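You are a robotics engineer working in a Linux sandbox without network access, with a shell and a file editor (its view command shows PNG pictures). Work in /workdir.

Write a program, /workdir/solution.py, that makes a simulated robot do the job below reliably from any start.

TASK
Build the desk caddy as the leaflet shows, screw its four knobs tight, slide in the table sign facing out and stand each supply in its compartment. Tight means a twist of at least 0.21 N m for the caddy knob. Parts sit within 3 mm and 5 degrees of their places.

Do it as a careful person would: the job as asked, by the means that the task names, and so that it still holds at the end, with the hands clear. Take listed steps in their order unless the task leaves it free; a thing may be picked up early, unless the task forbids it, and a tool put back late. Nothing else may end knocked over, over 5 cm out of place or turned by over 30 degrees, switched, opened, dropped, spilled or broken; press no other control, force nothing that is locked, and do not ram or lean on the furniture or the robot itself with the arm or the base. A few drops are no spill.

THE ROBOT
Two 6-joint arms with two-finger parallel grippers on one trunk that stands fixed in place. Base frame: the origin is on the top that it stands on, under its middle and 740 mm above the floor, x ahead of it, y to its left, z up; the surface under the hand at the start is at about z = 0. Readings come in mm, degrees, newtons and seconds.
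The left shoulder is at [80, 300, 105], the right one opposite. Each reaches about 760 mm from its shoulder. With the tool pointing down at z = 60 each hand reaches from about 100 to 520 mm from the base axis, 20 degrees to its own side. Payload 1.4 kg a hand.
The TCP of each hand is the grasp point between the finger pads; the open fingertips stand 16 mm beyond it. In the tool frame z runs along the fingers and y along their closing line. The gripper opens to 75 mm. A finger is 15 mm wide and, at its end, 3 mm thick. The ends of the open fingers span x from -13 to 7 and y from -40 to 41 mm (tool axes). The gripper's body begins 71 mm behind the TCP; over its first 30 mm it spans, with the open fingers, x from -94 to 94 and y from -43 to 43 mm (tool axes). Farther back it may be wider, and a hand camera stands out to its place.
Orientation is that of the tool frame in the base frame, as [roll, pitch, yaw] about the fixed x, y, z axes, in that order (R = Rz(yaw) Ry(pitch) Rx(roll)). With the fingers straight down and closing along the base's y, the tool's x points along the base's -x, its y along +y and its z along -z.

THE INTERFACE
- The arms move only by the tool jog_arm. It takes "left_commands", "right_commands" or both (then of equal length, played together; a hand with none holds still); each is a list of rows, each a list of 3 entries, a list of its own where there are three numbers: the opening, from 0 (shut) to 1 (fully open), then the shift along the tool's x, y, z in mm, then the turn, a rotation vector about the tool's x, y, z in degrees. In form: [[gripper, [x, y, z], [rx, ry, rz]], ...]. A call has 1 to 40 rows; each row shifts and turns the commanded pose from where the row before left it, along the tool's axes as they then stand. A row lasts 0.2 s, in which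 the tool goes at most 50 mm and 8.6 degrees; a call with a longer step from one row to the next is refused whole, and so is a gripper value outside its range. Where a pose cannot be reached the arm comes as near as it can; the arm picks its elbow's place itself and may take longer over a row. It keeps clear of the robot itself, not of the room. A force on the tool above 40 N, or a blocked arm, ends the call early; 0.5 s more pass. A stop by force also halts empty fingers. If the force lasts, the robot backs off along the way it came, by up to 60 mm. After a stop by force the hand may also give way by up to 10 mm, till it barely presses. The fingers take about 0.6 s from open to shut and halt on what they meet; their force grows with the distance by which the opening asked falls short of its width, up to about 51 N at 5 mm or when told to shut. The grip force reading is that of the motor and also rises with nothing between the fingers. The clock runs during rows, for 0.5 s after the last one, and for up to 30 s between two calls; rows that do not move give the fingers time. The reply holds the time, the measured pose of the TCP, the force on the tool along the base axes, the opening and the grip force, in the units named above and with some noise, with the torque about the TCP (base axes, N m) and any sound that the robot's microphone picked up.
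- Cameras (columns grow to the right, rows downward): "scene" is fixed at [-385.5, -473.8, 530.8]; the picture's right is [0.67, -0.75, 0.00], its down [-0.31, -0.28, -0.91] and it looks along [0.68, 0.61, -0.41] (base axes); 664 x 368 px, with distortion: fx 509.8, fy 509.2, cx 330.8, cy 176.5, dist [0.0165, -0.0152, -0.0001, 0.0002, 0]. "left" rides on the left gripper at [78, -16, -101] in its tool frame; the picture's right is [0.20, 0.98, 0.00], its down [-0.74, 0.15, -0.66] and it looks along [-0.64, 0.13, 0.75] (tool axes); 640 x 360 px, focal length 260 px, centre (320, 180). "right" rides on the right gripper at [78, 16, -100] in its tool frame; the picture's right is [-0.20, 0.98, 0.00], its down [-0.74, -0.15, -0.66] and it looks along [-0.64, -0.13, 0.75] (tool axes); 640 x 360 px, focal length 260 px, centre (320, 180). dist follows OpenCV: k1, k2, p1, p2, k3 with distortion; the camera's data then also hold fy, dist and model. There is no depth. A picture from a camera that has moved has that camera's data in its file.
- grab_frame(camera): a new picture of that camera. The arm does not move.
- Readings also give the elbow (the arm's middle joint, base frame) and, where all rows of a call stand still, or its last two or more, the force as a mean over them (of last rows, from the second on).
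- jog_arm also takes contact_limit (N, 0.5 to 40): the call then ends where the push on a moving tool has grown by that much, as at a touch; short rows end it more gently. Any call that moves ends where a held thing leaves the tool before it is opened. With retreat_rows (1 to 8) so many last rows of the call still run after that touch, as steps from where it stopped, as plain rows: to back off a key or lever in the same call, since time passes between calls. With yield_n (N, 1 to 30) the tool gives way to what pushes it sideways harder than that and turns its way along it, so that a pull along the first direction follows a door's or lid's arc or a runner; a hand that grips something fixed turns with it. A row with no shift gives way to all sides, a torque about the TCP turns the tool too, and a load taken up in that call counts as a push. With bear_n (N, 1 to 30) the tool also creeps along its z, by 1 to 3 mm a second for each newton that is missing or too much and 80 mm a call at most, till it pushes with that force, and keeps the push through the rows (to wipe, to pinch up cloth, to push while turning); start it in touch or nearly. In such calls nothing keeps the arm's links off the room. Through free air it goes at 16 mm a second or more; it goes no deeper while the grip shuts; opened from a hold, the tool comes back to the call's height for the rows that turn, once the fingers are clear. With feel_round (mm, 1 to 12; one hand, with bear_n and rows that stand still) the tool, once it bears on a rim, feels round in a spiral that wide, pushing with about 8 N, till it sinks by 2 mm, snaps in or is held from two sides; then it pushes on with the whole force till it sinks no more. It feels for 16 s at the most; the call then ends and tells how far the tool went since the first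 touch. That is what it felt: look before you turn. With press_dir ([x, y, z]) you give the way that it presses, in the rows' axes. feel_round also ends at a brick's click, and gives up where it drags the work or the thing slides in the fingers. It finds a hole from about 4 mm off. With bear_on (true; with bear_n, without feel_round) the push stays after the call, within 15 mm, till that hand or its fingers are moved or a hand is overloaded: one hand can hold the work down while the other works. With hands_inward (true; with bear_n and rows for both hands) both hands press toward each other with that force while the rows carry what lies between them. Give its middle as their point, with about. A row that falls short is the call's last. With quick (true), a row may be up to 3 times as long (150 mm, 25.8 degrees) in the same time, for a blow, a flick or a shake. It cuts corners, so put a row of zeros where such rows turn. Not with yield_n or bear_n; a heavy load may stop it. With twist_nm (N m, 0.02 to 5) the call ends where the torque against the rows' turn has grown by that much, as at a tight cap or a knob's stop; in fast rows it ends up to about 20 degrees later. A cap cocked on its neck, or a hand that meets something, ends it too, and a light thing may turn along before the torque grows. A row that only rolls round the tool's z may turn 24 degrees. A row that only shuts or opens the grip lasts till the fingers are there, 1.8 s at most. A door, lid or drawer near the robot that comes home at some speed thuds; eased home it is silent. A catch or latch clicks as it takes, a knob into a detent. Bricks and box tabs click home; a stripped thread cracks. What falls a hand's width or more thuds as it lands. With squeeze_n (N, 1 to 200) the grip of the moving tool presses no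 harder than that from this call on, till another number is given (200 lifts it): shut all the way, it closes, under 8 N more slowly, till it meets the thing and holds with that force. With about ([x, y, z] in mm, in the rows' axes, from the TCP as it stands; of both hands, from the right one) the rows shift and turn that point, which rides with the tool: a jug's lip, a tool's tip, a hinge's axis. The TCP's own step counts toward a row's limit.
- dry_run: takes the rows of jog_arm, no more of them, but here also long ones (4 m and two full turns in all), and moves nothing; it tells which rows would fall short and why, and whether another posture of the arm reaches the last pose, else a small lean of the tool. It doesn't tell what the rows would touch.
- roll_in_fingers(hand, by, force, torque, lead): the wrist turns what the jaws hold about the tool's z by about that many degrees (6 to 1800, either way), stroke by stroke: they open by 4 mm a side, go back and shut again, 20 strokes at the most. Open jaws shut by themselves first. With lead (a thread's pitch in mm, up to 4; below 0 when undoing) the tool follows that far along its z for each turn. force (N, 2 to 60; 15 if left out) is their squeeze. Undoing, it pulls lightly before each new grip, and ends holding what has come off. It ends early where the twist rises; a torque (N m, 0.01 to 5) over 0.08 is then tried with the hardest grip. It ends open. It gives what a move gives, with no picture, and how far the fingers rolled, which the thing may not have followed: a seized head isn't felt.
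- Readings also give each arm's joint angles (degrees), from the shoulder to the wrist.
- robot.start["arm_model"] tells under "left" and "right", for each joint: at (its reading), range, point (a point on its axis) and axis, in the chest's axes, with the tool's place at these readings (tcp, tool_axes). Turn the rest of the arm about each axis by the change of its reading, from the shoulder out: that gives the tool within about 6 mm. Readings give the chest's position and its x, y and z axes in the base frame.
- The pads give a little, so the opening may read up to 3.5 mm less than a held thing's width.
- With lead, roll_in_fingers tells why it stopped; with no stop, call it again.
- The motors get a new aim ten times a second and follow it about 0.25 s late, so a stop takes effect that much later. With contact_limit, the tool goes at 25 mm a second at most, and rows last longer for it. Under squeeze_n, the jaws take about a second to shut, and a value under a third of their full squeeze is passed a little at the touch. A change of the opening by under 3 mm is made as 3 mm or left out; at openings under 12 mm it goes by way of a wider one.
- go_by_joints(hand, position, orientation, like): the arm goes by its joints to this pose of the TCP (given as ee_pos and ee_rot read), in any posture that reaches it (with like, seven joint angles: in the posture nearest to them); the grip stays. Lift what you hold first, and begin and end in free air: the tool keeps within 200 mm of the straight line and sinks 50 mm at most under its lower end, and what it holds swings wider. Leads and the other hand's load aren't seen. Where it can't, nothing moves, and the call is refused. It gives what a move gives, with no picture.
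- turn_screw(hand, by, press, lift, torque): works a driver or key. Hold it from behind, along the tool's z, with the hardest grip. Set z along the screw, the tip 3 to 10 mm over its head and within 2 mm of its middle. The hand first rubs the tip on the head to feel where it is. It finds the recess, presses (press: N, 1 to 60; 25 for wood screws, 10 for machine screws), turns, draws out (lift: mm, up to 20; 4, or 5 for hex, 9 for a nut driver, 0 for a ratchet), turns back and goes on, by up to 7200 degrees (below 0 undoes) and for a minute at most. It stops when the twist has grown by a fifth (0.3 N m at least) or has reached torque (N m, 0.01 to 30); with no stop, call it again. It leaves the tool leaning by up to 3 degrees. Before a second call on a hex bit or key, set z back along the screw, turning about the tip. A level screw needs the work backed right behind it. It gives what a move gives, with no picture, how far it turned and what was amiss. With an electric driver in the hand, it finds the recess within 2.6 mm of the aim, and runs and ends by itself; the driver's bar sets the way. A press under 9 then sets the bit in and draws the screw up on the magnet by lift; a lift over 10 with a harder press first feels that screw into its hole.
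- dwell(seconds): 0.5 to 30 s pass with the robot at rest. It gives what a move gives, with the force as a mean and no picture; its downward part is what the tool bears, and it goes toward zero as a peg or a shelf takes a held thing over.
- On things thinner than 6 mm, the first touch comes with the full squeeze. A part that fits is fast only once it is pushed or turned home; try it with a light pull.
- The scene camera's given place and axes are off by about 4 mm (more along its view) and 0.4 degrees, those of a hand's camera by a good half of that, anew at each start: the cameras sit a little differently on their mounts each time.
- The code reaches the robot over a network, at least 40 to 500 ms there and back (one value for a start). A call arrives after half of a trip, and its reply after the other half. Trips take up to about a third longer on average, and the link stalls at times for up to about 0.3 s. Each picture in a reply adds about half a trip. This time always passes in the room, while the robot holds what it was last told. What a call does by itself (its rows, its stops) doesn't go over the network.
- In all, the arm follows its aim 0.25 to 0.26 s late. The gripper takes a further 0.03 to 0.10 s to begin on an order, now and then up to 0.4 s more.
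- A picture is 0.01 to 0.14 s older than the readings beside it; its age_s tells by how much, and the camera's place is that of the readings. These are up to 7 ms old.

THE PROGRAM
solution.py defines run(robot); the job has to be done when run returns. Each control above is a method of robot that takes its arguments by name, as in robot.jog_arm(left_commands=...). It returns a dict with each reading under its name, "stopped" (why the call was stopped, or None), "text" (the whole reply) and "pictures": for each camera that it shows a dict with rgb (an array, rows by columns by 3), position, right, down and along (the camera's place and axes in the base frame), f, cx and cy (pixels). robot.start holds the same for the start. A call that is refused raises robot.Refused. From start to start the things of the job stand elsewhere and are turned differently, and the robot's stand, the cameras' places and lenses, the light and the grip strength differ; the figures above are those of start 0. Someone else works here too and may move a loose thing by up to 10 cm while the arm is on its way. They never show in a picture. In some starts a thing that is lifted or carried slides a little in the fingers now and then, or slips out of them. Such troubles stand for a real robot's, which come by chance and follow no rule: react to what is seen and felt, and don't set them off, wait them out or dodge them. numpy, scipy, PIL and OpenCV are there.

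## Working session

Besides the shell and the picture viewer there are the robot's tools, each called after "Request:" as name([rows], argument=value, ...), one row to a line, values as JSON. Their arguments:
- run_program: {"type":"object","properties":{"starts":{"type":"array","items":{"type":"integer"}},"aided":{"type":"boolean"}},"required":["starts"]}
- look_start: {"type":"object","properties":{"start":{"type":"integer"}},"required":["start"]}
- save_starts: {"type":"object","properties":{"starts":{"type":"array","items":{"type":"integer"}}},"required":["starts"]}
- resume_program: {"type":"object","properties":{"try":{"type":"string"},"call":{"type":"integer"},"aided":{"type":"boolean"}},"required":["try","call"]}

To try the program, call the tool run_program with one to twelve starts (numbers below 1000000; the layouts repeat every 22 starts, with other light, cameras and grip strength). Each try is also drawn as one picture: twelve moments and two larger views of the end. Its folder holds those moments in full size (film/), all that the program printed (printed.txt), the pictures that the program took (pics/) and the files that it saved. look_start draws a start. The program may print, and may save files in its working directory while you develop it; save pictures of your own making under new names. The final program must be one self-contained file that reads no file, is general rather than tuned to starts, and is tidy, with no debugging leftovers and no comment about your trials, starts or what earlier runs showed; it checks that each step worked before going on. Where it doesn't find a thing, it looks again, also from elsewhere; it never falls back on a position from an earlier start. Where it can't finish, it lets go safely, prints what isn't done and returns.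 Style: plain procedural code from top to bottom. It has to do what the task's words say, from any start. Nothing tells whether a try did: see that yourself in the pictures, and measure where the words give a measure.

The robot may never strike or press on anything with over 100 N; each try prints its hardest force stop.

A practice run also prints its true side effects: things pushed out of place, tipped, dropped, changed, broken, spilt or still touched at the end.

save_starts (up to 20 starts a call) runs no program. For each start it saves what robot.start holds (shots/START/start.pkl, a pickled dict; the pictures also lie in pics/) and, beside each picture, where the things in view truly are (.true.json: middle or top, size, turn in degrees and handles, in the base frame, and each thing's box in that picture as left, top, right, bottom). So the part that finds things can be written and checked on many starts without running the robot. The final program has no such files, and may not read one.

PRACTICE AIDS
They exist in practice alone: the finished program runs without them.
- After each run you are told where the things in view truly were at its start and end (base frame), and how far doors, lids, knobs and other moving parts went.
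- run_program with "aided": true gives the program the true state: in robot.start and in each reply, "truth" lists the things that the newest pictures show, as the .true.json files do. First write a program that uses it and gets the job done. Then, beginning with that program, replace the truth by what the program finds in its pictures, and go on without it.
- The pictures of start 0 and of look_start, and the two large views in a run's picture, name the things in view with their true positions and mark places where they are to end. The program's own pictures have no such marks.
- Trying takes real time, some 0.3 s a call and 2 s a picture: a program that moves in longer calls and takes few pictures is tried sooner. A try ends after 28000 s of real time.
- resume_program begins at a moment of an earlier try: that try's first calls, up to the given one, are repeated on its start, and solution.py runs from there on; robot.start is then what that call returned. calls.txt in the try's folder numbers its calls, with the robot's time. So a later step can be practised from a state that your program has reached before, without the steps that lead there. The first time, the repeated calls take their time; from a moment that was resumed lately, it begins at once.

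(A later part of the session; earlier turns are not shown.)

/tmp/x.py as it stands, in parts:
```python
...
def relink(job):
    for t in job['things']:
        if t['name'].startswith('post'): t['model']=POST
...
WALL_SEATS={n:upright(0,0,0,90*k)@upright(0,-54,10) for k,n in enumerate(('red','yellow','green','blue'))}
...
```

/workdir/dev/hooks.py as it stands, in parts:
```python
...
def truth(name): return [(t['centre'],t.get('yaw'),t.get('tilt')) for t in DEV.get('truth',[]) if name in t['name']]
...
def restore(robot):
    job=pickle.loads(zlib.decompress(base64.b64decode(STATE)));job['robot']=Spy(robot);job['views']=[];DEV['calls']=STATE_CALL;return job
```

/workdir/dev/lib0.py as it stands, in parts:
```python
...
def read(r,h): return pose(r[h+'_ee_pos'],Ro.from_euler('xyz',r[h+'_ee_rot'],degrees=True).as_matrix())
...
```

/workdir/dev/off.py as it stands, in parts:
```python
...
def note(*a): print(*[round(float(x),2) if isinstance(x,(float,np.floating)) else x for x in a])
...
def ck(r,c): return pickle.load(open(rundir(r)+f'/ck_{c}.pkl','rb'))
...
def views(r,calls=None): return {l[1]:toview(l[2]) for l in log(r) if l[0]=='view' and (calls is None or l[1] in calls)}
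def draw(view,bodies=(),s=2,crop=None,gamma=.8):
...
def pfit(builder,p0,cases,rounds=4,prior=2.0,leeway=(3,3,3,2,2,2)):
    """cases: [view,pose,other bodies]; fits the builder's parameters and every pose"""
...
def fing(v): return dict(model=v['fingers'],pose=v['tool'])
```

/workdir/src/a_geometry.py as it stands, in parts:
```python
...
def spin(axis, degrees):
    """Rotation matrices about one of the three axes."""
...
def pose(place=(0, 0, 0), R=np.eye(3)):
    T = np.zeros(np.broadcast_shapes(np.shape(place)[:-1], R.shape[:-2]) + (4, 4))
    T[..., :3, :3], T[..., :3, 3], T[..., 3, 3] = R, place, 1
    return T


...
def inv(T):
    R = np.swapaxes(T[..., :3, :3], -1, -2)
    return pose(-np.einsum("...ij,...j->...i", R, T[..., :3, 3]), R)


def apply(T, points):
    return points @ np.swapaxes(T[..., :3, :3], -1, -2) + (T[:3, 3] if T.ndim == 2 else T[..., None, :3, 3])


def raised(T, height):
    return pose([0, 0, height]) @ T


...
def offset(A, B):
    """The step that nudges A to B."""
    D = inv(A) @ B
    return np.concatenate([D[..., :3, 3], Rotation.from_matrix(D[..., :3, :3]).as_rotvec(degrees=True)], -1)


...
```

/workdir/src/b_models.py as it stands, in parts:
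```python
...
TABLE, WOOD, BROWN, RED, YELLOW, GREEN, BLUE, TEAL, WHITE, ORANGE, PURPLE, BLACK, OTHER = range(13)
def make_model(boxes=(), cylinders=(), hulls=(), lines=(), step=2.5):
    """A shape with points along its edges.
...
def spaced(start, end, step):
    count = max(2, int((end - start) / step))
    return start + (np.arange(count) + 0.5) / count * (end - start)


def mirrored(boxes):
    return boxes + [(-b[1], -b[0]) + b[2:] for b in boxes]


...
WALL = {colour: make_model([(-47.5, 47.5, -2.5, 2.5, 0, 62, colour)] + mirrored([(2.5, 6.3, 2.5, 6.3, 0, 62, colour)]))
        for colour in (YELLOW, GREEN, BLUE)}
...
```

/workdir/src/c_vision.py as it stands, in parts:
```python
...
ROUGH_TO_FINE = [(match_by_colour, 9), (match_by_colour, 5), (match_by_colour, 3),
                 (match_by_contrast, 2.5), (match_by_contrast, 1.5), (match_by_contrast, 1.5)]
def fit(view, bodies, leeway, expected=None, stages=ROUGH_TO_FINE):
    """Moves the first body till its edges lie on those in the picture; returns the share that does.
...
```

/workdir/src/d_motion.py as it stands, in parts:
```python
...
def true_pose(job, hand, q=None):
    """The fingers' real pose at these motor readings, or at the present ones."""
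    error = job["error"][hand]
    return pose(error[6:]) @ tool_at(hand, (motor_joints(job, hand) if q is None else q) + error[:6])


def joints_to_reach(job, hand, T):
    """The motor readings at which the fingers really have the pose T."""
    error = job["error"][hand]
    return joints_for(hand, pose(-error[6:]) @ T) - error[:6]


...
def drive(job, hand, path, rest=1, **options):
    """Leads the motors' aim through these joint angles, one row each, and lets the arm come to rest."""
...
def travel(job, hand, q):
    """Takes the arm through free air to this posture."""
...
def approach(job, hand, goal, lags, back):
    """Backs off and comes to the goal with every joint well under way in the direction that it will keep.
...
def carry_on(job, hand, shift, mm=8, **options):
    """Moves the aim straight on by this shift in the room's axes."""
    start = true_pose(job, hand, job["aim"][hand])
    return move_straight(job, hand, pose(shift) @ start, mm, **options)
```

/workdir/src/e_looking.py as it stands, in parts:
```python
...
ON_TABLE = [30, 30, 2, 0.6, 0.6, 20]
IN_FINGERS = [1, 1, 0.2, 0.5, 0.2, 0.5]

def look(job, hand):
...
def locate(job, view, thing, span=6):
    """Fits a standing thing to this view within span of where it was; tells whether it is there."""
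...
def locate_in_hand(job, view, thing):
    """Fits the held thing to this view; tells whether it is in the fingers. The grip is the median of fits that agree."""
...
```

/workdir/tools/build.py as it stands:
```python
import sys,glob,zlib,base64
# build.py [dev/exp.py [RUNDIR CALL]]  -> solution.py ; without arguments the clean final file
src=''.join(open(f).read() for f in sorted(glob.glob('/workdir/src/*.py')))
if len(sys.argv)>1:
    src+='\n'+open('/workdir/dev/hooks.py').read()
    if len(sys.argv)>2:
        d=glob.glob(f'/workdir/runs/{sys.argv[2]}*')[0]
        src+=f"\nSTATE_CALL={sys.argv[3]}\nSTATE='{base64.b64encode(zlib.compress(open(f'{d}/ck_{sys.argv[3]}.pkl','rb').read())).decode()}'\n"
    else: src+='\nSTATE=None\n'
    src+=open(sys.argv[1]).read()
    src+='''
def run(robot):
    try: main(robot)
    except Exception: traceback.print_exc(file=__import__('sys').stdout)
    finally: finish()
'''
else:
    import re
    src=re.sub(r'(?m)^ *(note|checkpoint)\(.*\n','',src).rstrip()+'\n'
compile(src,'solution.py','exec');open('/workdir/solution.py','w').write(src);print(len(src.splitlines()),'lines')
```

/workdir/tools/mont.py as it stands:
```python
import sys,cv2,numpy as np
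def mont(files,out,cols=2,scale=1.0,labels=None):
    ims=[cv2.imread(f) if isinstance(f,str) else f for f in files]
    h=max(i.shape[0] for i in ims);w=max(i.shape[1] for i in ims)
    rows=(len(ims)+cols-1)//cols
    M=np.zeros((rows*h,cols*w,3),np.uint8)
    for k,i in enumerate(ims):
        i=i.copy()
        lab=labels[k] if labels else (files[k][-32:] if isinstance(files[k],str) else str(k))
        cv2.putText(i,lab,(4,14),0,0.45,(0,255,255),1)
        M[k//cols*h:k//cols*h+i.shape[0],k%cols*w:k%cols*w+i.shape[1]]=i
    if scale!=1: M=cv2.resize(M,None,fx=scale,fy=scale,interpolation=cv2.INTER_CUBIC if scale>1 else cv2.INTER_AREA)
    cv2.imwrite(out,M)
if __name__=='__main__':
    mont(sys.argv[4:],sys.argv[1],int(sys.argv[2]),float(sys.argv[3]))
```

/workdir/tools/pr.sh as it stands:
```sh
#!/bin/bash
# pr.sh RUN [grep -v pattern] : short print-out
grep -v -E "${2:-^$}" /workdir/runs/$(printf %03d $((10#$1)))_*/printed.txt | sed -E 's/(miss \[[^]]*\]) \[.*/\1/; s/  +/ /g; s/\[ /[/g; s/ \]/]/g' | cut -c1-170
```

View /workdir/v/a.png

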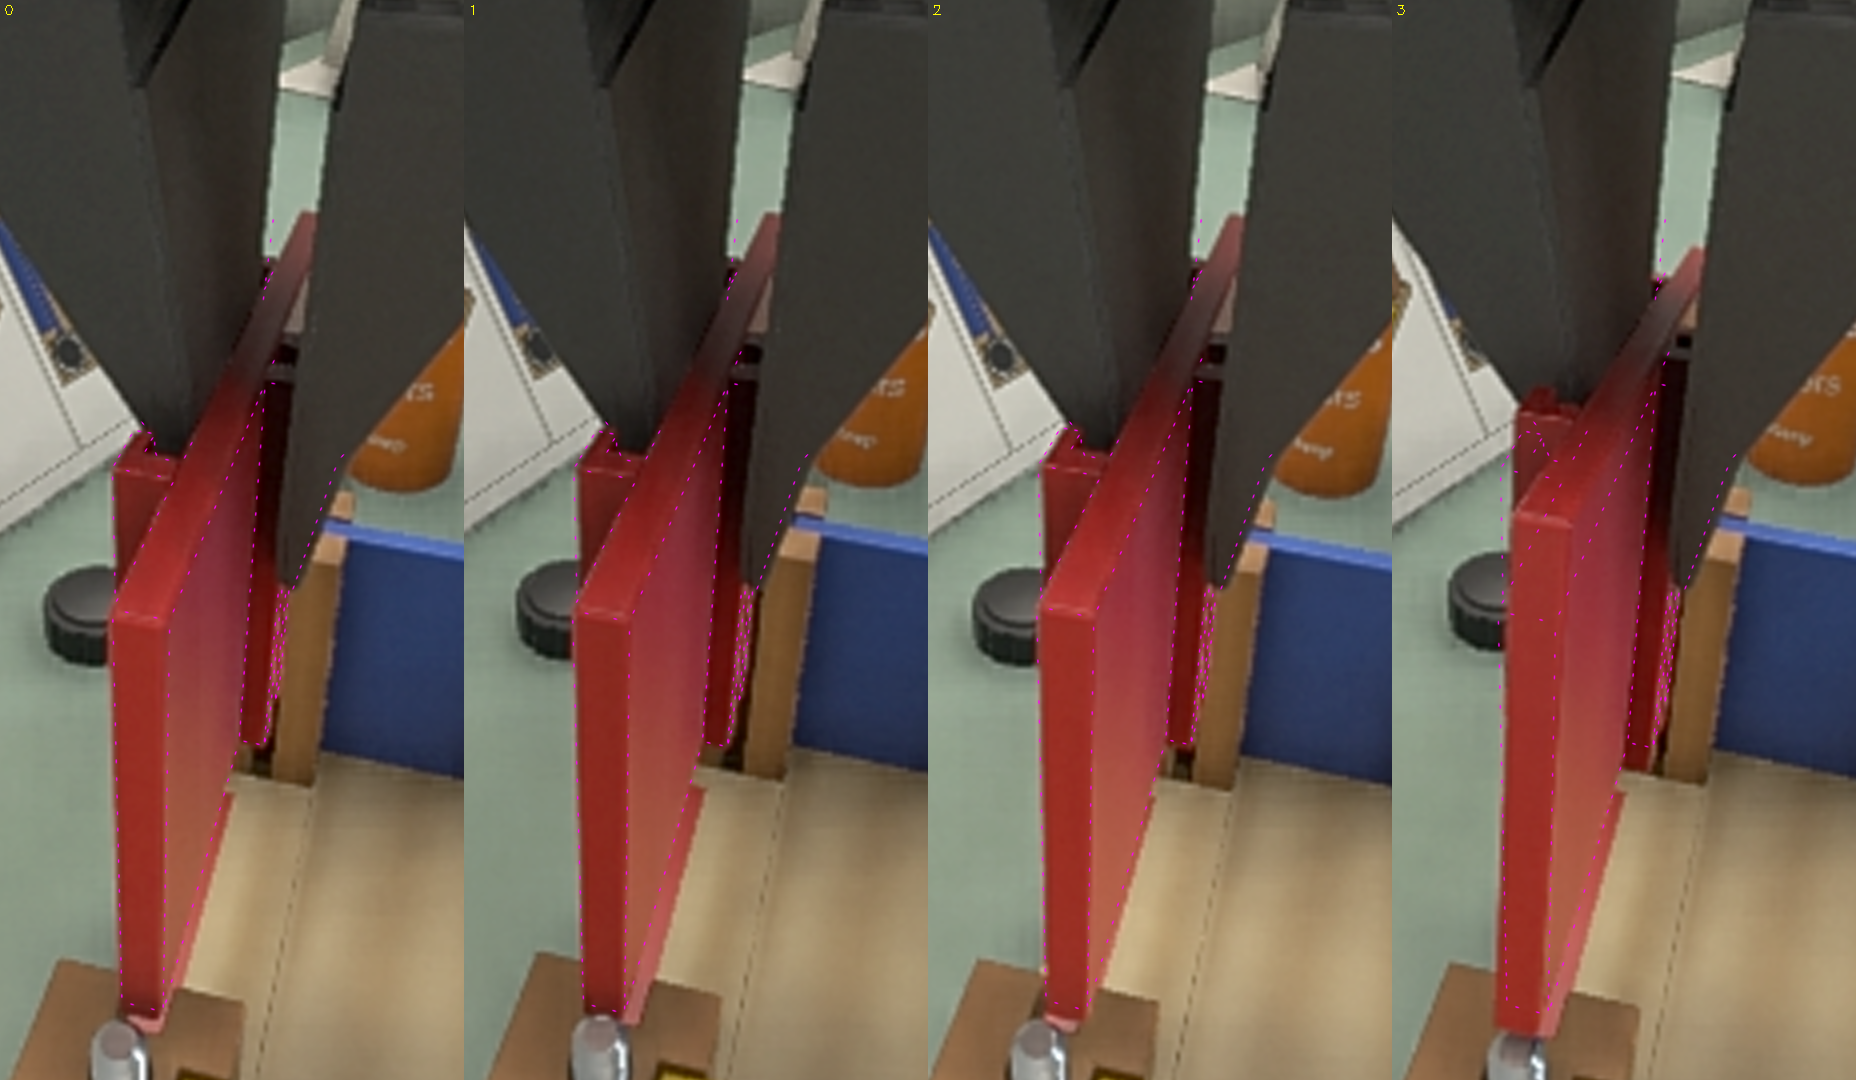

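```bash
cd /workdir && cat > /tmp/a.py <<'E'
exec(open('/workdir/dev/off.py').read())
V=views('023',[299,302,305,307,309,333,380,410]);job=ck('023',299);t=job['held']['left']
def B(hl,tk,h,x0,x1,y1): return make_model([(-hl,hl,-tk,tk,0,h,RED),(-27.8,27.8,-9,-tk,8,11,RED)]+mirrored([(x0,x1,tk,y1,0,h,RED),(24.8,27.8,-9,-tk,11,h,RED),(20.5,24.8,-9,-6.7,11,h,RED)]),step=1.0)
C=np.array([[47.5,0,0],[-47.5,0,0]])
for name,M in (('step2.5',WALL[RED]),('step1',B(47.5,2.5,62,2.5,6.3,6.3))):
  for lee in ([1,1,.2,.5,.2,.5],[2,1,1,.5,1.5,.5]):
    out=[]
    for k,v in V.items():
        b=dict(model=M,pose=v['tool']@t['grip']);s=fit(v,[b,fing(v)],lee,v['tool']@t['first grip'],ROUGH_TO_FINE[1:]);D=inv(v['tool']@t['first grip'])@b['pose'];out.append(np.r_[s,offset(np.eye(4),D),(apply(D,C)-C).ravel()])
    print(name,lee);print(np.mean(out,0));print(np.std(out,0))
print(t['grip'])
cases=[[v,v['tool']@t['grip'],[fing(v)]] for v in V.values()]
def B2(h,p0,p1,p2,p3): return make_model([(-47.5,47.5,-2.5,2.5,0,h,RED),(-p1,p1,-p2,-2.5,8,11,RED)]+mirrored([(2.5,6.3,2.5,6.3,0,h,RED),(p0,p1,-p2,-2.5,11,h,RED),(p3,p0,-p2,-6.7,11,h,RED)]),step=1.0)
pfit(B2,[62,24.8,27.8,9,20.5],cases,3)
E
python3 /tmp/a.py
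```

```text
step2.5 [1, 1, 0.2, 0.5, 0.2, 0.5]
[ 0.78  0.01 -0.17 -0.   -0.   -0.01 -0.18  0.01 -0.32  0.01  0.01 -0.02 -0.01]
[0.07 0.39 0.14 0.04 0.15 0.03 0.15 0.39 0.24 0.06 0.39 0.12 0.03]
step2.5 [2, 1, 1, 0.5, 1.5, 0.5]
[ 0.79  0.29 -0.13 -0.12  0.06 -0.33 -0.15  0.29 -0.25  0.15  0.29  0.   -0.4 ]
[0.07 0.38 0.07 0.25 0.08 0.38 0.09 0.38 0.11 0.46 0.38 0.09 0.33]
step1 [1, 1, 0.2, 0.5, 0.2, 0.5]
[ 0.8  -0.1  -0.18  0.04 -0.02 -0.05 -0.22 -0.1  -0.36  0.07 -0.1  -0.   -0.  ]
[0.06 0.25 0.11 0.05 0.11 0.05 0.13 0.25 0.19 0.08 0.25 0.11 0.03]
step1 [2, 1, 1, 0.5, 1.5, 0.5]
[ 0.78  0.48 -0.09  0.04  0.05 -0.47 -0.13  0.48 -0.21  0.44  0.49  0.02 -0.35]
[0.08 0.85 0.13 0.48 0.11 0.52 0.11 0.85 0.2  0.68 0.86 0.11 0.61]
[[ 0.96 -0.   -0.27  6.75]
 [-0.   -1.   -0.    2.43]
 [-0.27  0.   -0.96 48.81]
 [ 0.    0.    0.    1.  ]]
[63.97 24.63 28.01  8.66 20.84] sd [0.21 0.1  0.08 0.03 0.13] rms 0.45
[64.15 24.6  27.87  8.66 21.25] sd [0.19 0.07 0.07 0.03 0.23] rms 0.33
[64.33 24.61 27.83  8.67 21.54] sd [0.19 0.07 0.07 0.03 0.24] rms 0.33
```

```bash
cd /workdir && cat > /tmp/a.py <<'E'
exec(open('/workdir/dev/off.py').read())
V=views('023',[299,302,305,307,309,333,380,410]);job=ck('023',299);t=job['held']['left']
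ims=[]
for k in (299,305):
    v=V[k];b=dict(model=WALL[RED],pose=v['tool']@t['grip'])
    ims+=[draw(v,[b,fing(v)],14,crop=(290,318,20,20),gamma=.7),draw(v,[b,fing(v)],14,crop=(292,215,20,20),gamma=.7),draw(v,[b,fing(v)],14,crop=(318,245,20,20),gamma=.6)]
mont(ims,'/workdir/v/a.png',3)
print(v['focal'],v['centre'])
E
python3 /tmp/a.py; cat shots/5/pics/000_left.json; echo; cat shots/6/pics/000_left.json
```

```text
260.0 [319.5 179.5]
{"position": [320.3, 280.1, 212.4], "right": [-0.2029, 0.9792, -0.0049], "down": [0.7457, 0.1578, 0.6474], "along": [0.6347, 0.1277, -0.7621], "f": 260.0, "cx": 320.0, "cy": 180.0, "age_s": 0.023}
{"position": [310.1, 205.6, 227.6], "right": [-0.2008, 0.9796, 0.0007], "down": [0.7513, 0.1536, 0.6419], "along": [0.6288, 0.1294, -0.7667], "f": 260.0, "cx": 320.0, "cy": 180.0, "age_s": 0.13}
```

View /workdir/v/a.png

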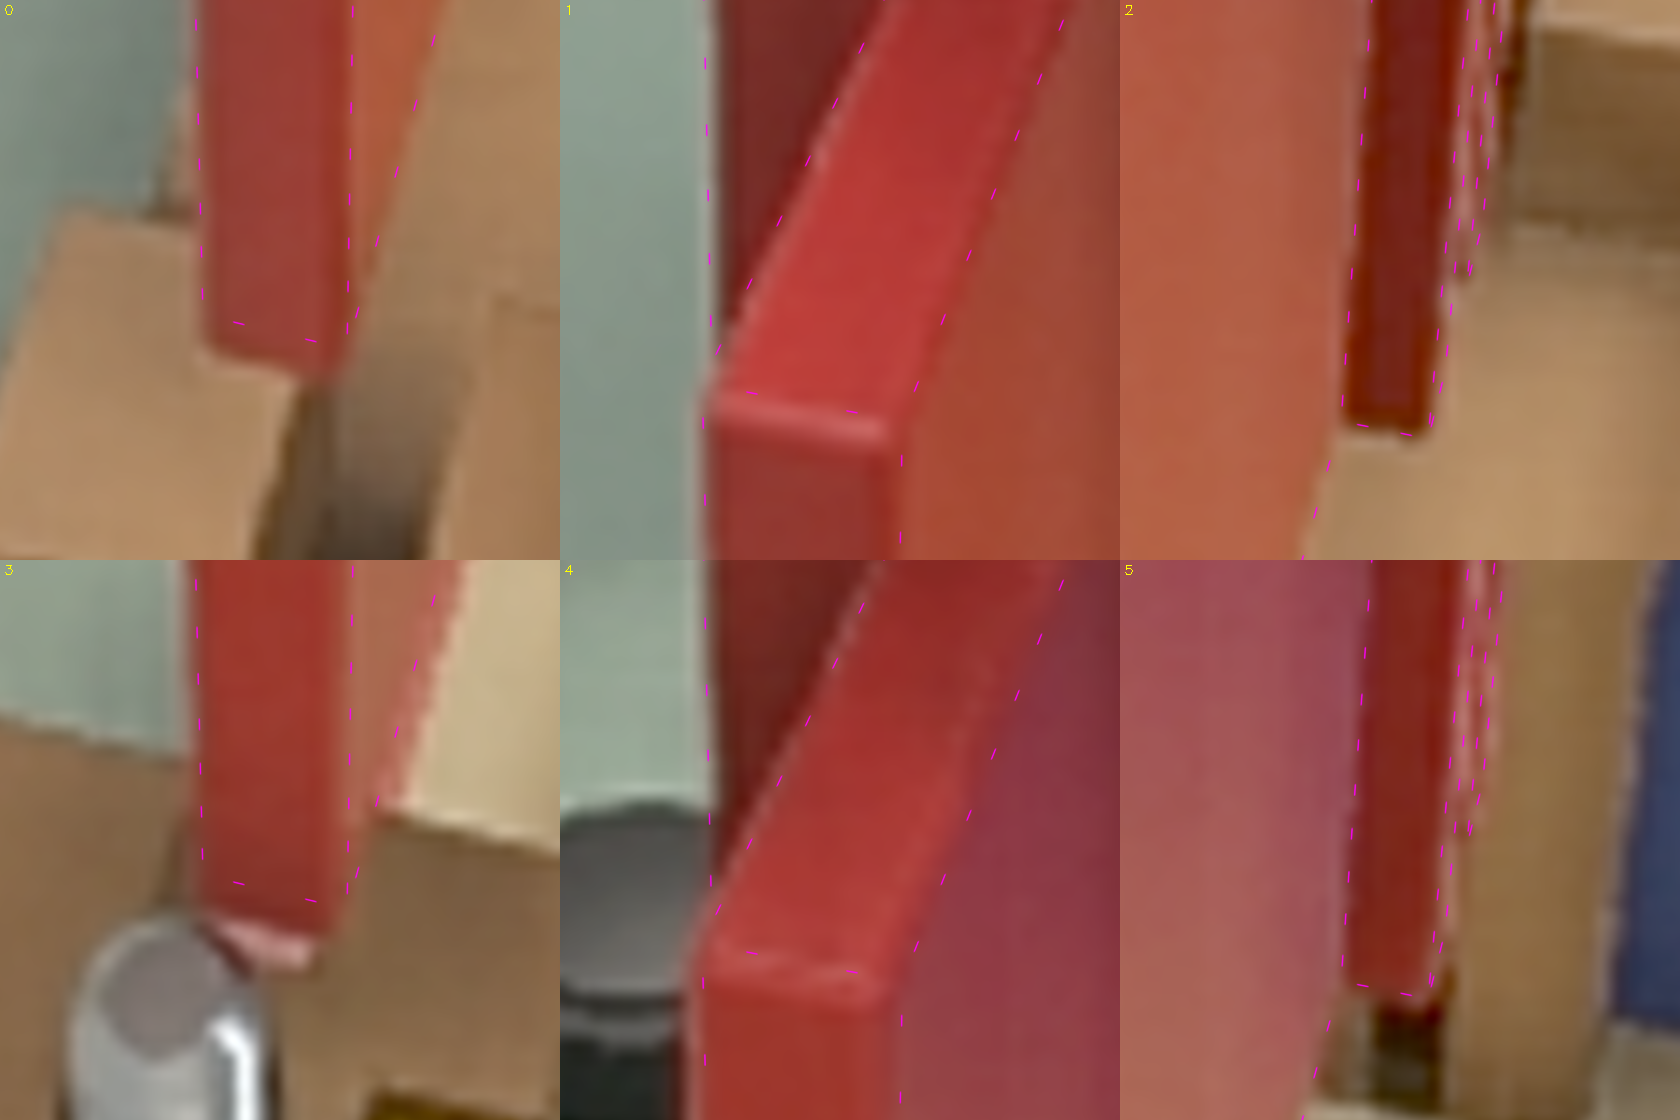

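```bash
cd /workdir && python3 - <<'E'
s=open('src/b_models.py').read()
s=s.replace("count = max(2, int((end - start) / step))","count = max(4, int((end - start) / step))")
open('src/b_models.py','w').write(s)
s=open('src/e_looking.py').read()
s=s.replace("IN_FINGERS = [1, 1, 0.2, 0.5, 0.2, 0.5]","IN_FINGERS = [1.5, 1, 0.7, 0.5, 1.0, 0.5]")
open('src/e_looking.py','w').write(s)
E
cat > dev/x7.py <<'E'
def main(robot):
    job=restore(robot);relink(job);hand='left';t=job['held'][hand];t['model']=WALL[RED];s=WALL_SEATS['red'];c=job['caddy'];rng=np.random.default_rng(1);entry=62.6
    far=-np.sign(t['grip'][0,0])
    travel(job,hand,joints_to_reach(job,hand,c['pose']@raised(s,entry+20)@inv(t['grip'])))
    def place(A,x,y,z,tilt,yaw): return s@pose([A*(47.5+x),y,entry+z],spin(Z,yaw)@spin(Y,A*tilt))@pose([-A*47.5,0,0])
    def go(A,keys,err,lag):
        """keys: (x,y,z,tilt,yaw,rows)"""
        P=[]
        for a,b in zip(keys,keys[1:]):
            for v in np.linspace(a[:5],b[:5],b[5]+1)[1:]: P.append(c['pose']@place(A,*(v+err))@inv(t['grip']))
        r=drive(job,hand,joints_to_reach(job,hand,np.array(P))+lag)
        Q=apply(inv(c['pose']@s)@true_pose(job,hand)@t['grip'],np.array([[47.5*A,0,0],[-47.5*A,0,0]]))
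        note('   x',Q[0,0]*A-47.5,'y',Q[:,1],'z',Q[:,2]-entry,r[hand+'_wrist_force']);return Q[:,2]-entry
    errs=[(0,0,0),(1.3,1.2,.6),(-1.3,-1.2,.6),(1.3,-1.2,-.6),(-1.3,1.2,-.6)]
    for trial in range(15):
        kind=trial%3;ex,ey,ea=errs[trial//3];A=far if kind==1 else -far;err=np.array([ex*A,ey,0,0,ea]);lags=[]
        k0=(0,0,3,0,0,0) if kind==0 else (-2,0,3,5,0,0)
        for k in range(2):
            approach(job,hand,c['pose']@place(A,*(np.array(k0[:5])+err))@inv(t['grip']),lags,[0,0,10])
            if k==0: v=look(job,hand);locate(job,v,c);locate_in_hand(job,v,t)
        lag=np.mean([l for l,_ in lags],0);note('TRIAL',kind,errs[trial//3])
        if kind==0:
            n=36;sp=[(r*np.cos(a),r*np.sin(a),-5,0,1.2*np.sin(a*1.37)*r/3,1) for r,a in zip(np.linspace(1.5,4,n),np.linspace(0,8*np.pi,n))]
            k1=(0,0,-5,0,0,2);go(A,[k0,k1],err,lag);k2=(0,0,-5,0,0,1);go(A,[k1]+sp+[k2],err,lag);z=go(A,[k2,(0,0,-9,0,0,1)],err,lag)
        else:
            k1=(-2,0,-5,5,0,2);go(A,[k0,k1],err,lag)
            k2=(-2,0,-5,5,0,4);go(A,[k1,(-2,4,-5,5,0,4),(-2,-4,-5,5,0,8),k2],err,lag)
            k3=(1.5,0,-7,0,0,4);go(A,[k2,(2,0,-7,5,0,2),k3],err,lag)
            k4=(1,0,-7,0,0,4);go(A,[k3,(1.5,0,-7,0,3,4),(1.5,0,-7,0,-3,8),k4],err,lag)
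            z=go(A,[k4,(0,0,-9,0,0,1)],err,lag)
        note('RESULT',kind,'IN' if z.mean()<-5 else 'no',truth('red'));carry_on(job,hand,[0,0,25])
E
cat dev/stub0.py dev/x7.py > /tmp/x.py; python3 tools/build.py /tmp/x.py 023 299
```

```text
1155 lines
```

Request:
resume_program(try="runs/023_start0", call=299, aided=true)

```text
start 0: the program ran to its end; ended at 728 s after 126 calls; force stops 0; side effects: caddy wall red is still touched; picture: runs/024_start0/film.png
truly, at the start (base frame, mm): caddy base middle [263.0, 215.0, 40.0], turned 87.0 degrees; corner post middle [325.0, 504.0, 33.0], turned 103.0 degrees; yellow caddy wall middle [294.0, 405.0, 36.0], turned -90.0 degrees; green caddy wall middle [338.0, 405.0, 36.0], turned -90.0 degrees; blue caddy wall middle [250.0, 405.0, 36.0], turned -90.0 degrees; lower divider middle [255.0, 45.0, 35.0], turned -90.0 degrees; upper divider middle [295.0, 45.0, 35.0], turned -90.0 degrees; table sign middle [190.0, 45.0, 30.0], turned -90.0 degrees; crayon tube middle [364.0, 60.0, 51.0], turned 76.0 degrees; glue stick middle [125.0, -156.0, 55.0], turned -11.0 degrees; glue bottle middle [73.0, 125.0, 65.0], turned -99.0 degrees; pencil tube middle [219.0, -61.0, 56.0], turned 62.0 degrees; caddy knob middle [404.0, 351.0, 7.0], turned 82.0 degrees; caddy knob middle [400.0, 182.0, 7.0], turned 50.0 degrees; caddy knob middle [140.0, -47.0, 7.0], turned 47.0 degrees; caddy knob middle [373.0, -66.0, 7.0], turned 137.0 degrees
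truly, at the end (base frame, mm): caddy base middle [271.0, 235.0, 40.0], turned 107.0 degrees; corner post middle [235.0, 167.0, 40.0], turned 16.0 degrees; corner post middle [338.0, 198.0, 40.0], turned 108.0 degrees; corner post middle [307.0, 302.0, 40.0], turned -164.0 degrees; corner post middle [204.0, 270.0, 40.0], turned -73.0 degrees; red caddy wall middle [322.0, 252.0, 118.0], turned 106.0 degrees; yellow caddy wall middle [256.0, 284.0, 41.0], turned -163.0 degrees; green caddy wall middle [221.0, 219.0, 41.0], turned -73.0 degrees; blue caddy wall middle [286.0, 185.0, 41.0], turned 16.0 degrees; lower divider middle [255.0, 45.0, 35.0], turned -90.0 degrees; upper divider middle [295.0, 45.0, 35.0], turned -90.0 degrees; table sign middle [190.0, 45.0, 30.0], turned -90.0 degrees; crayon tube middle [364.0, 60.0, 51.0], turned 76.0 degrees; glue stick middle [125.0, -156.0, 55.0], turned -11.0 degrees; glue bottle middle [73.0, 125.0, 65.0], turned -99.0 degrees; pencil tube middle [219.0, -61.0, 56.0], turned 62.0 degrees
  x -0.65 y [-2.51 -2.76] z [-0.87 -0.98] [3.1, -2.1, 6.9]
[389 655s]    x -0.83 y [-0.92 -2.8 ] z [-0.03 -0.7 ] [2.1, -1.0, 5.7]
[390 656s]    x -0.9 y [-1.21 -2.96] z [ 0.12 -0.87] [2.5, -1.5, 6.5]
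[390 656s] RESULT 1 no [([323.0, 254.0, 105.0], 108.0, 1)]
[393 659s] locate caddy 0.92 0.92 [ 0.5  -0.41 -0.31  0.06 -0.06 -0.29]
[393 659s] in hand red 0.74 0.95 [ 0.74 -0.04  0.68 -0.13 -0.09  0.16]
[394 662s] TRIAL 2 (1.3, -1.2, -0.6)
[395 663s]    x -1.24 y [-2.14 -0.88] z [-1.12  7.59] [2.6, -1.0, 4.2]
[396 667s]    x -1.43 y [-2.07 -0.71] z [-1.21  7.96] [0.4, -0.1, 2.0]
[397 669s]    x -1.21 y [-2.08 -0.28] z [-1.26  1.76] [-2.8, -0.1, 2.1]
[398 673s]    x -1.03 y [-2.26  0.02] z [-1.39  1.3 ] [0.0, 0.2, 3.2]
[399 674s]    x -1.45 y [-2.16 -0.05] z [-1.49  1.21] [0.4, 0.9, 5.2]
[399 674s] RESULT 2 no [([324.0, 253.0, 105.0], 107.0, 2)]
[402 678s] locate caddy 0.93 0.94 [-0.34  0.04  0.16  0.    0.12  0.04]
[402 678s] in hand red 0.77 0.94 [ 0.72 -0.03  0.7  -0.03 -0.07  0.36]
[403 680s] TRIAL 0 (-1.3, 1.2, -0.6)
[404 681s]    x -1.28 y [1.18 1.98] z [-1.1  -0.43] [3.5, -0.4, 4.0]
[405 689s]    x -1.13 y [-0.39  0.25] z [-6.2  -5.19] [1.5, 0.5, 0.0]
[406 690s]    x -1.33 y [0.02 0.72] z [-7.23 -6.22] [2.5, 1.0, 0.8]
[406 690s] RESULT 0 IN [([323.0, 253.0, 97.0], 108.0, 1)]
[409 694s] locate caddy 0.88 0.93 [ 0.05  0.25  0.18  0.02 -0.18 -0.08]
[409 694s] in hand red 0.78 0.96 [-0.48 -0.18 -0.33 -0.12  0.11  0.05]
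[410 696s] TRIAL 1 (-1.3, 1.2, -0.6)
[411 697s]    x -1.77 y [0.7  0.01] z [-6.84  1.24] [4.4, -1.5, 0.8]
[412 701s]    x -2.2 y [ 0.38 -0.5 ] z [-6.02  1.76] [0.4, -0.2, 0.6]
[413 703s]    x 1.81 y [ 0.24 -0.39] z [-9.21 -8.75] [5.2, -2.0, 1.9]
[414 707s]    x 2.42 y [ 0.94 -1.07] z [-7.96 -8.72] [4.0, 0.0, 0.6]
[415 708s]    x 1.83 y [ 0.84 -1.17] z [ -9.75 -10.34] [3.4, -1.5, 1.3]
[415 708s] RESULT 1 IN [([324.0, 250.0, 94.0], 107.0, 1)]
[418 712s] locate caddy 0.9 0.91 [ 0.33 -0.45 -0.21 -0.15 -0.07 -1.25]
[418 712s] in hand red 0.75 0.95 [-0.19 -0.15 -0.11 -0.06  0.    0.05]
[419 714s] TRIAL 2 (-1.3, 1.2, -0.6)
[420 715s]    x -1.94 y [1.11 2.45] z [-5.33  3.21] [2.7, -0.6, 1.6]
[421 719s]    x -1.69 y [0.6  2.02] z [-6.05  2.63] [0.1, -1.3, -0.3]
[422 722s]    x -0.78 y [-0.06  1.94] z [-6.6  -4.26] [-2.6, 1.5, -1.1]
[423 726s]    x -0.34 y [0.4  1.84] z [-8.18 -6.6 ] [-3.3, 0.0, -2.3]
[424 727s]    x -0.83 y [0.22 1.66] z [-8.48 -6.89] [-2.1, 1.6, 0.1]
[424 727s] RESULT 2 IN [([323.0, 252.0, 97.0], 106.0, 1)]
[425 728s] real time 520.13
```

```bash
cd /workdir && tools/pr.sh 24 "locate caddy" | cut -d']' -f2- | cut -c1-90 | sed 's/\[(\[.*//'
```

```text
 in hand red 0.78 0.94 [0.3 -0.02 0.11 0.01 0.28 0.05]
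 TRIAL 0 (0, 0, 0)
 x -1.16 y [-0.3 -0.43] z [-4.24 -3.47] [2.4, -1.9, 1.6]
 x -1.58 y [-0.2 -0.13] z [-6.2 -4.62] [-0.6, -0.1, -1.1]
 x -1.37 y [-0.59 -0.73] z [-7.07 -5.5] [2.9, -0.7, 1.7]
 RESULT 0 IN 
 in hand red 0.71 0.95 [0.17 0.18 0.24 0.15 0.28 -0.2]
 TRIAL 1 (0, 0, 0)
 x -2.56 y [0.03 -0.05] z [-3.63 4.59] [3.3, -1.9, 1.7]
 x -2.49 y [-1.07 -0.89] z [-4.91 2.99] [-0.3, -0.1, -1.0]
 x 1.69 y [-0.38 0.13] z [-6.73 -6.48] [4.0, -1.1, 0.9]
 x 2.23 y [0.27 -0.85] z [-6.25 -6.88] [3.2, 0.4, 1.3]
 x 1.87 y [0.36 -0.65] z [-7.27 -7.9] [4.1, 0.2, 1.9]
 RESULT 1 IN 
 in hand red 0.75 0.95 [0.09 0.05 -0.06 0.11 -0.12 -0.13]
 TRIAL 2 (0, 0, 0)
 x -0.8 y [-0.67 -0.52] z [-4.19 4.28] [2.7, -0.2, 2.3]
 x -1.46 y [-1.19 -0.93] z [-7.26 1.2] [2.1, 0.2, 0.0]
 x -1.03 y [-0.58 0.28] z [-8.83 -5.72] [-2.9, 1.9, -1.3]
 x -0.95 y [-0.38 0.09] z [-9.18 -7.] [-2.0, 1.0, -1.7]
 x -1.11 y [-0.6 -0.19] z [-9.16 -6.98] [-0.7, 1.8, 0.2]
 RESULT 2 IN 
 in hand red 0.8 0.96 [0.38 0. 0.46 -0.08 -0.39 -0.05]
 TRIAL 0 (1.3, 1.2, 0.6)
 x 0.91 y [0.86 -0.38] z [-0.65 -0.03] [5.3, -0.1, 6.2]
 x 0.83 y [0.79 -0.86] z [-0.67 0.9] [0.8, 0.5, 3.7]
 x 0.9 y [0.66 -0.99] z [-0.87 0.7] [0.6, -0.7, 7.4]
 RESULT 0 no 
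 in hand red 0.81 0.96 [1.14 0.23 0.45 0.2 -0.3 0.13]
 TRIAL 1 (1.3, 1.2, 0.6)
 x -3.17 y [0.77 1.59] z [-2.32 5.82] [3.9, -1.8, 5.6]
 x -2.27 y [0.01 0.79] z [-3.24 4.11] [-0.7, -1.2, -0.1]
 x 0.79 y [-0.54 0.61] z [-7.21 -7.49] [4.7, -2.3, 1.7]
 x 0.26 y [0.61 0.16] z [-6.45 -7.45] [2.5, -0.8, 1.2]
 x 0.13 y [0.65 0.21] z [-7.25 -8.25] [3.0, -1.2, 1.0]
 RESULT 1 IN 
 in hand red 0.82 0.94 [1.04 0.1 0.62 -0.11 0.02 0.12]
 TRIAL 2 (1.3, 1.2, 0.6)
 x -0.92 y [0.39 -0.09] z [-6.19 2.32] [3.0, -1.2, 1.1]
 x -0.63 y [0.32 -0.57] z [-6.64 2.36] [-0.1, -1.0, 0.1]
 x -0.78 y [0.74 0.42] z [-10.08 -6.74] [-1.9, 1.0, -1.1]
 x 0.06 y [-0.21 -0.45] z [-9.61 -7.26] [-2.9, 1.1, -2.7]
 x -0.18 y [0.19 -0.06] z [-10.05 -7.85] [-2.0, 1.5, -0.6]
 RESULT 2 IN 
 in hand red 0.79 0.96 [-0.25 0.03 -0.41 0.06 -0.19 -0.18]
 TRIAL 0 (-1.3, -1.2, 0.6)
 x -0.99 y [-1.09 -2.17] z [-1.99 -1.55] [3.7, -1.8, 4.1]
 x -1.33 y [-0.22 -1.03] z [-5.33 -4.39] [2.8, 0.4, 1.3]
 x -1.1 y [-0.32 -1.18] z [-8.41 -7.47] [2.8, 0.2, 1.7]
 RESULT 0 IN 
 in hand red 0.82 0.96 [-0.15 0.1 -0.38 0.02 -0.47 -0.32]
 TRIAL 1 (-1.3, -1.2, 0.6)
 x -2.5 y [-0.25 0.6] z [-4.14 4.11] [3.8, -0.7, 1.8]
 x -2.57 y [-0.43 0.57] z [-4.4 3.69] [0.5, -1.6, 0.1]
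 x 2.5 y [-0.68 0.63] z [-6.71 -6.44] [4.2, -1.0, 1.5]
 x 1.37 y [0.49 0.3] z [-6.53 -7.3] [0.6, 0.1, -0.8]
 x 1.31 y [0.13 -0.01] z [-6.52 -7.44] [1.7, -1.3, 1.5]
 RESULT 1 IN 
 in hand red 0.79 0.96 [-0.36 -0.02 -0.63 0. -0.26 -0.33]
 TRIAL 2 (-1.3, -1.2, 0.6)
 x -4.78 y [-2.12 -2.74] z [-1.56 7.4] [3.4, -0.7, 5.0]
 x -4.15 y [-2.41 -3.14] z [-1.55 8.03] [1.0, -0.6, 4.6]
 x -4.03 y [-2.32 -2.56] z [-1.59 1.85] [-1.0, -0.4, 3.2]
 x -2.97 y [-2.86 -2.51] z [-1.7 0.88] [-0.9, -0.9, 3.9]
 x -3.53 y [-2.44 -2.42] z [-1.61 1.] [-0.3, 0.8, 5.2]
 RESULT 2 no 
 in hand red 0.74 0.96 [1.17 -0.01 0.96 -0.15 0.16 0.34]
 TRIAL 0 (1.3, -1.2, -0.6)
 x 1.68 y [-1.43 -0.72] z [-0.51 -0.16] [3.3, -1.1, 5.4]
 x 1.17 y [-1.98 -1.36] z [-0.33 1.65] [2.1, 0.3, 3.6]
 x 1.2 y [-2.11 -1.56] z [-0.45 1.83] [1.8, -0.3, 7.3]
 RESULT 0 no 
 in hand red 0.77 0.95 [0.95 0.01 -0.43 0.06 -1.03 0.19]
 TRIAL 1 (1.3, -1.2, -0.6)
 x -2.03 y [-1.07 -2.05] z [-2.1 5.08] [2.6, -1.2, 2.0]
 x -1.72 y [-2.02 -3.03] z [-2.25 4.28] [0.5, -1.1, 0.7]
 x -0.65 y [-2.51 -2.76] z [-0.87 -0.98] [3.1, -2.1, 6.9]
 x -0.83 y [-0.92 -2.8] z [-0.03 -0.7] [2.1, -1.0, 5.7]
 x -0.9 y [-1.21 -2.96] z [0.12 -0.87] [2.5, -1.5, 6.5]
 RESULT 1 no 
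 in hand red 0.74 0.95 [0.74 -0.04 0.68 -0.13 -0.09 0.16]
 TRIAL 2 (1.3, -1.2, -0.6)
 x -1.24 y [-2.14 -0.88] z [-1.12 7.59] [2.6, -1.0, 4.2]
 x -1.43 y [-2.07 -0.71] z [-1.21 7.96] [0.4, -0.1, 2.0]
 x -1.21 y [-2.08 -0.28] z [-1.26 1.76] [-2.8, -0.1, 2.1]
 x -1.03 y [-2.26 0.02] z [-1.39 1.3] [0.0, 0.2, 3.2]
 x -1.45 y [-2.16 -0.05] z [-1.49 1.21] [0.4, 0.9, 5.2]
 RESULT 2 no 
 in hand red 0.77 0.94 [0.72 -0.03 0.7 -0.03 -0.07 0.36]
 TRIAL 0 (-1.3, 1.2, -0.6)
 x -1.28 y [1.18 1.98] z [-1.1 -0.43] [3.5, -0.4, 4.0]
 x -1.13 y [-0.39 0.25] z [-6.2 -5.19] [1.5, 0.5, 0.0]
 x -1.33 y [0.02 0.72] z [-7.23 -6.22] [2.5, 1.0, 0.8]
 RESULT 0 IN 
 in hand red 0.78 0.96 [-0.48 -0.18 -0.33 -0.12 0.11 0.05]
 TRIAL 1 (-1.3, 1.2, -0.6)
 x -1.77 y [0.7 0.01] z [-6.84 1.24] [4.4, -1.5, 0.8]
 x -2.2 y [0.38 -0.5] z [-6.02 1.76] [0.4, -0.2, 0.6]
 x 1.81 y [0.24 -0.39] z [-9.21 -8.75] [5.2, -2.0, 1.9]
 x 2.42 y [0.94 -1.07] z [-7.96 -8.72] [4.0, 0.0, 0.6]
 x 1.83 y [0.84 -1.17] z [-9.75 -10.34] [3.4, -1.5, 1.3]
 RESULT 1 IN 
 in hand red 0.75 0.95 [-0.19 -0.15 -0.11 -0.06 0. 0.05]
 TRIAL 2 (-1.3, 1.2, -0.6)
 x -1.94 y [1.11 2.45] z [-5.33 3.21] [2.7, -0.6, 1.6]
 x -1.69 y [0.6 2.02] z [-6.05 2.63] [0.1, -1.3, -0.3]
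 x -0.78 y [-0.06 1.94] z [-6.6 -4.26] [-2.6, 1.5, -1.1]
 x -0.34 y [0.4 1.84] z [-8.18 -6.6] [-3.3, 0.0, -2.3]
 x -0.83 y [0.22 1.66] z [-8.48 -6.89] [-2.1, 1.6, 0.1]
 RESULT 2 IN 
 real time 520.13
```

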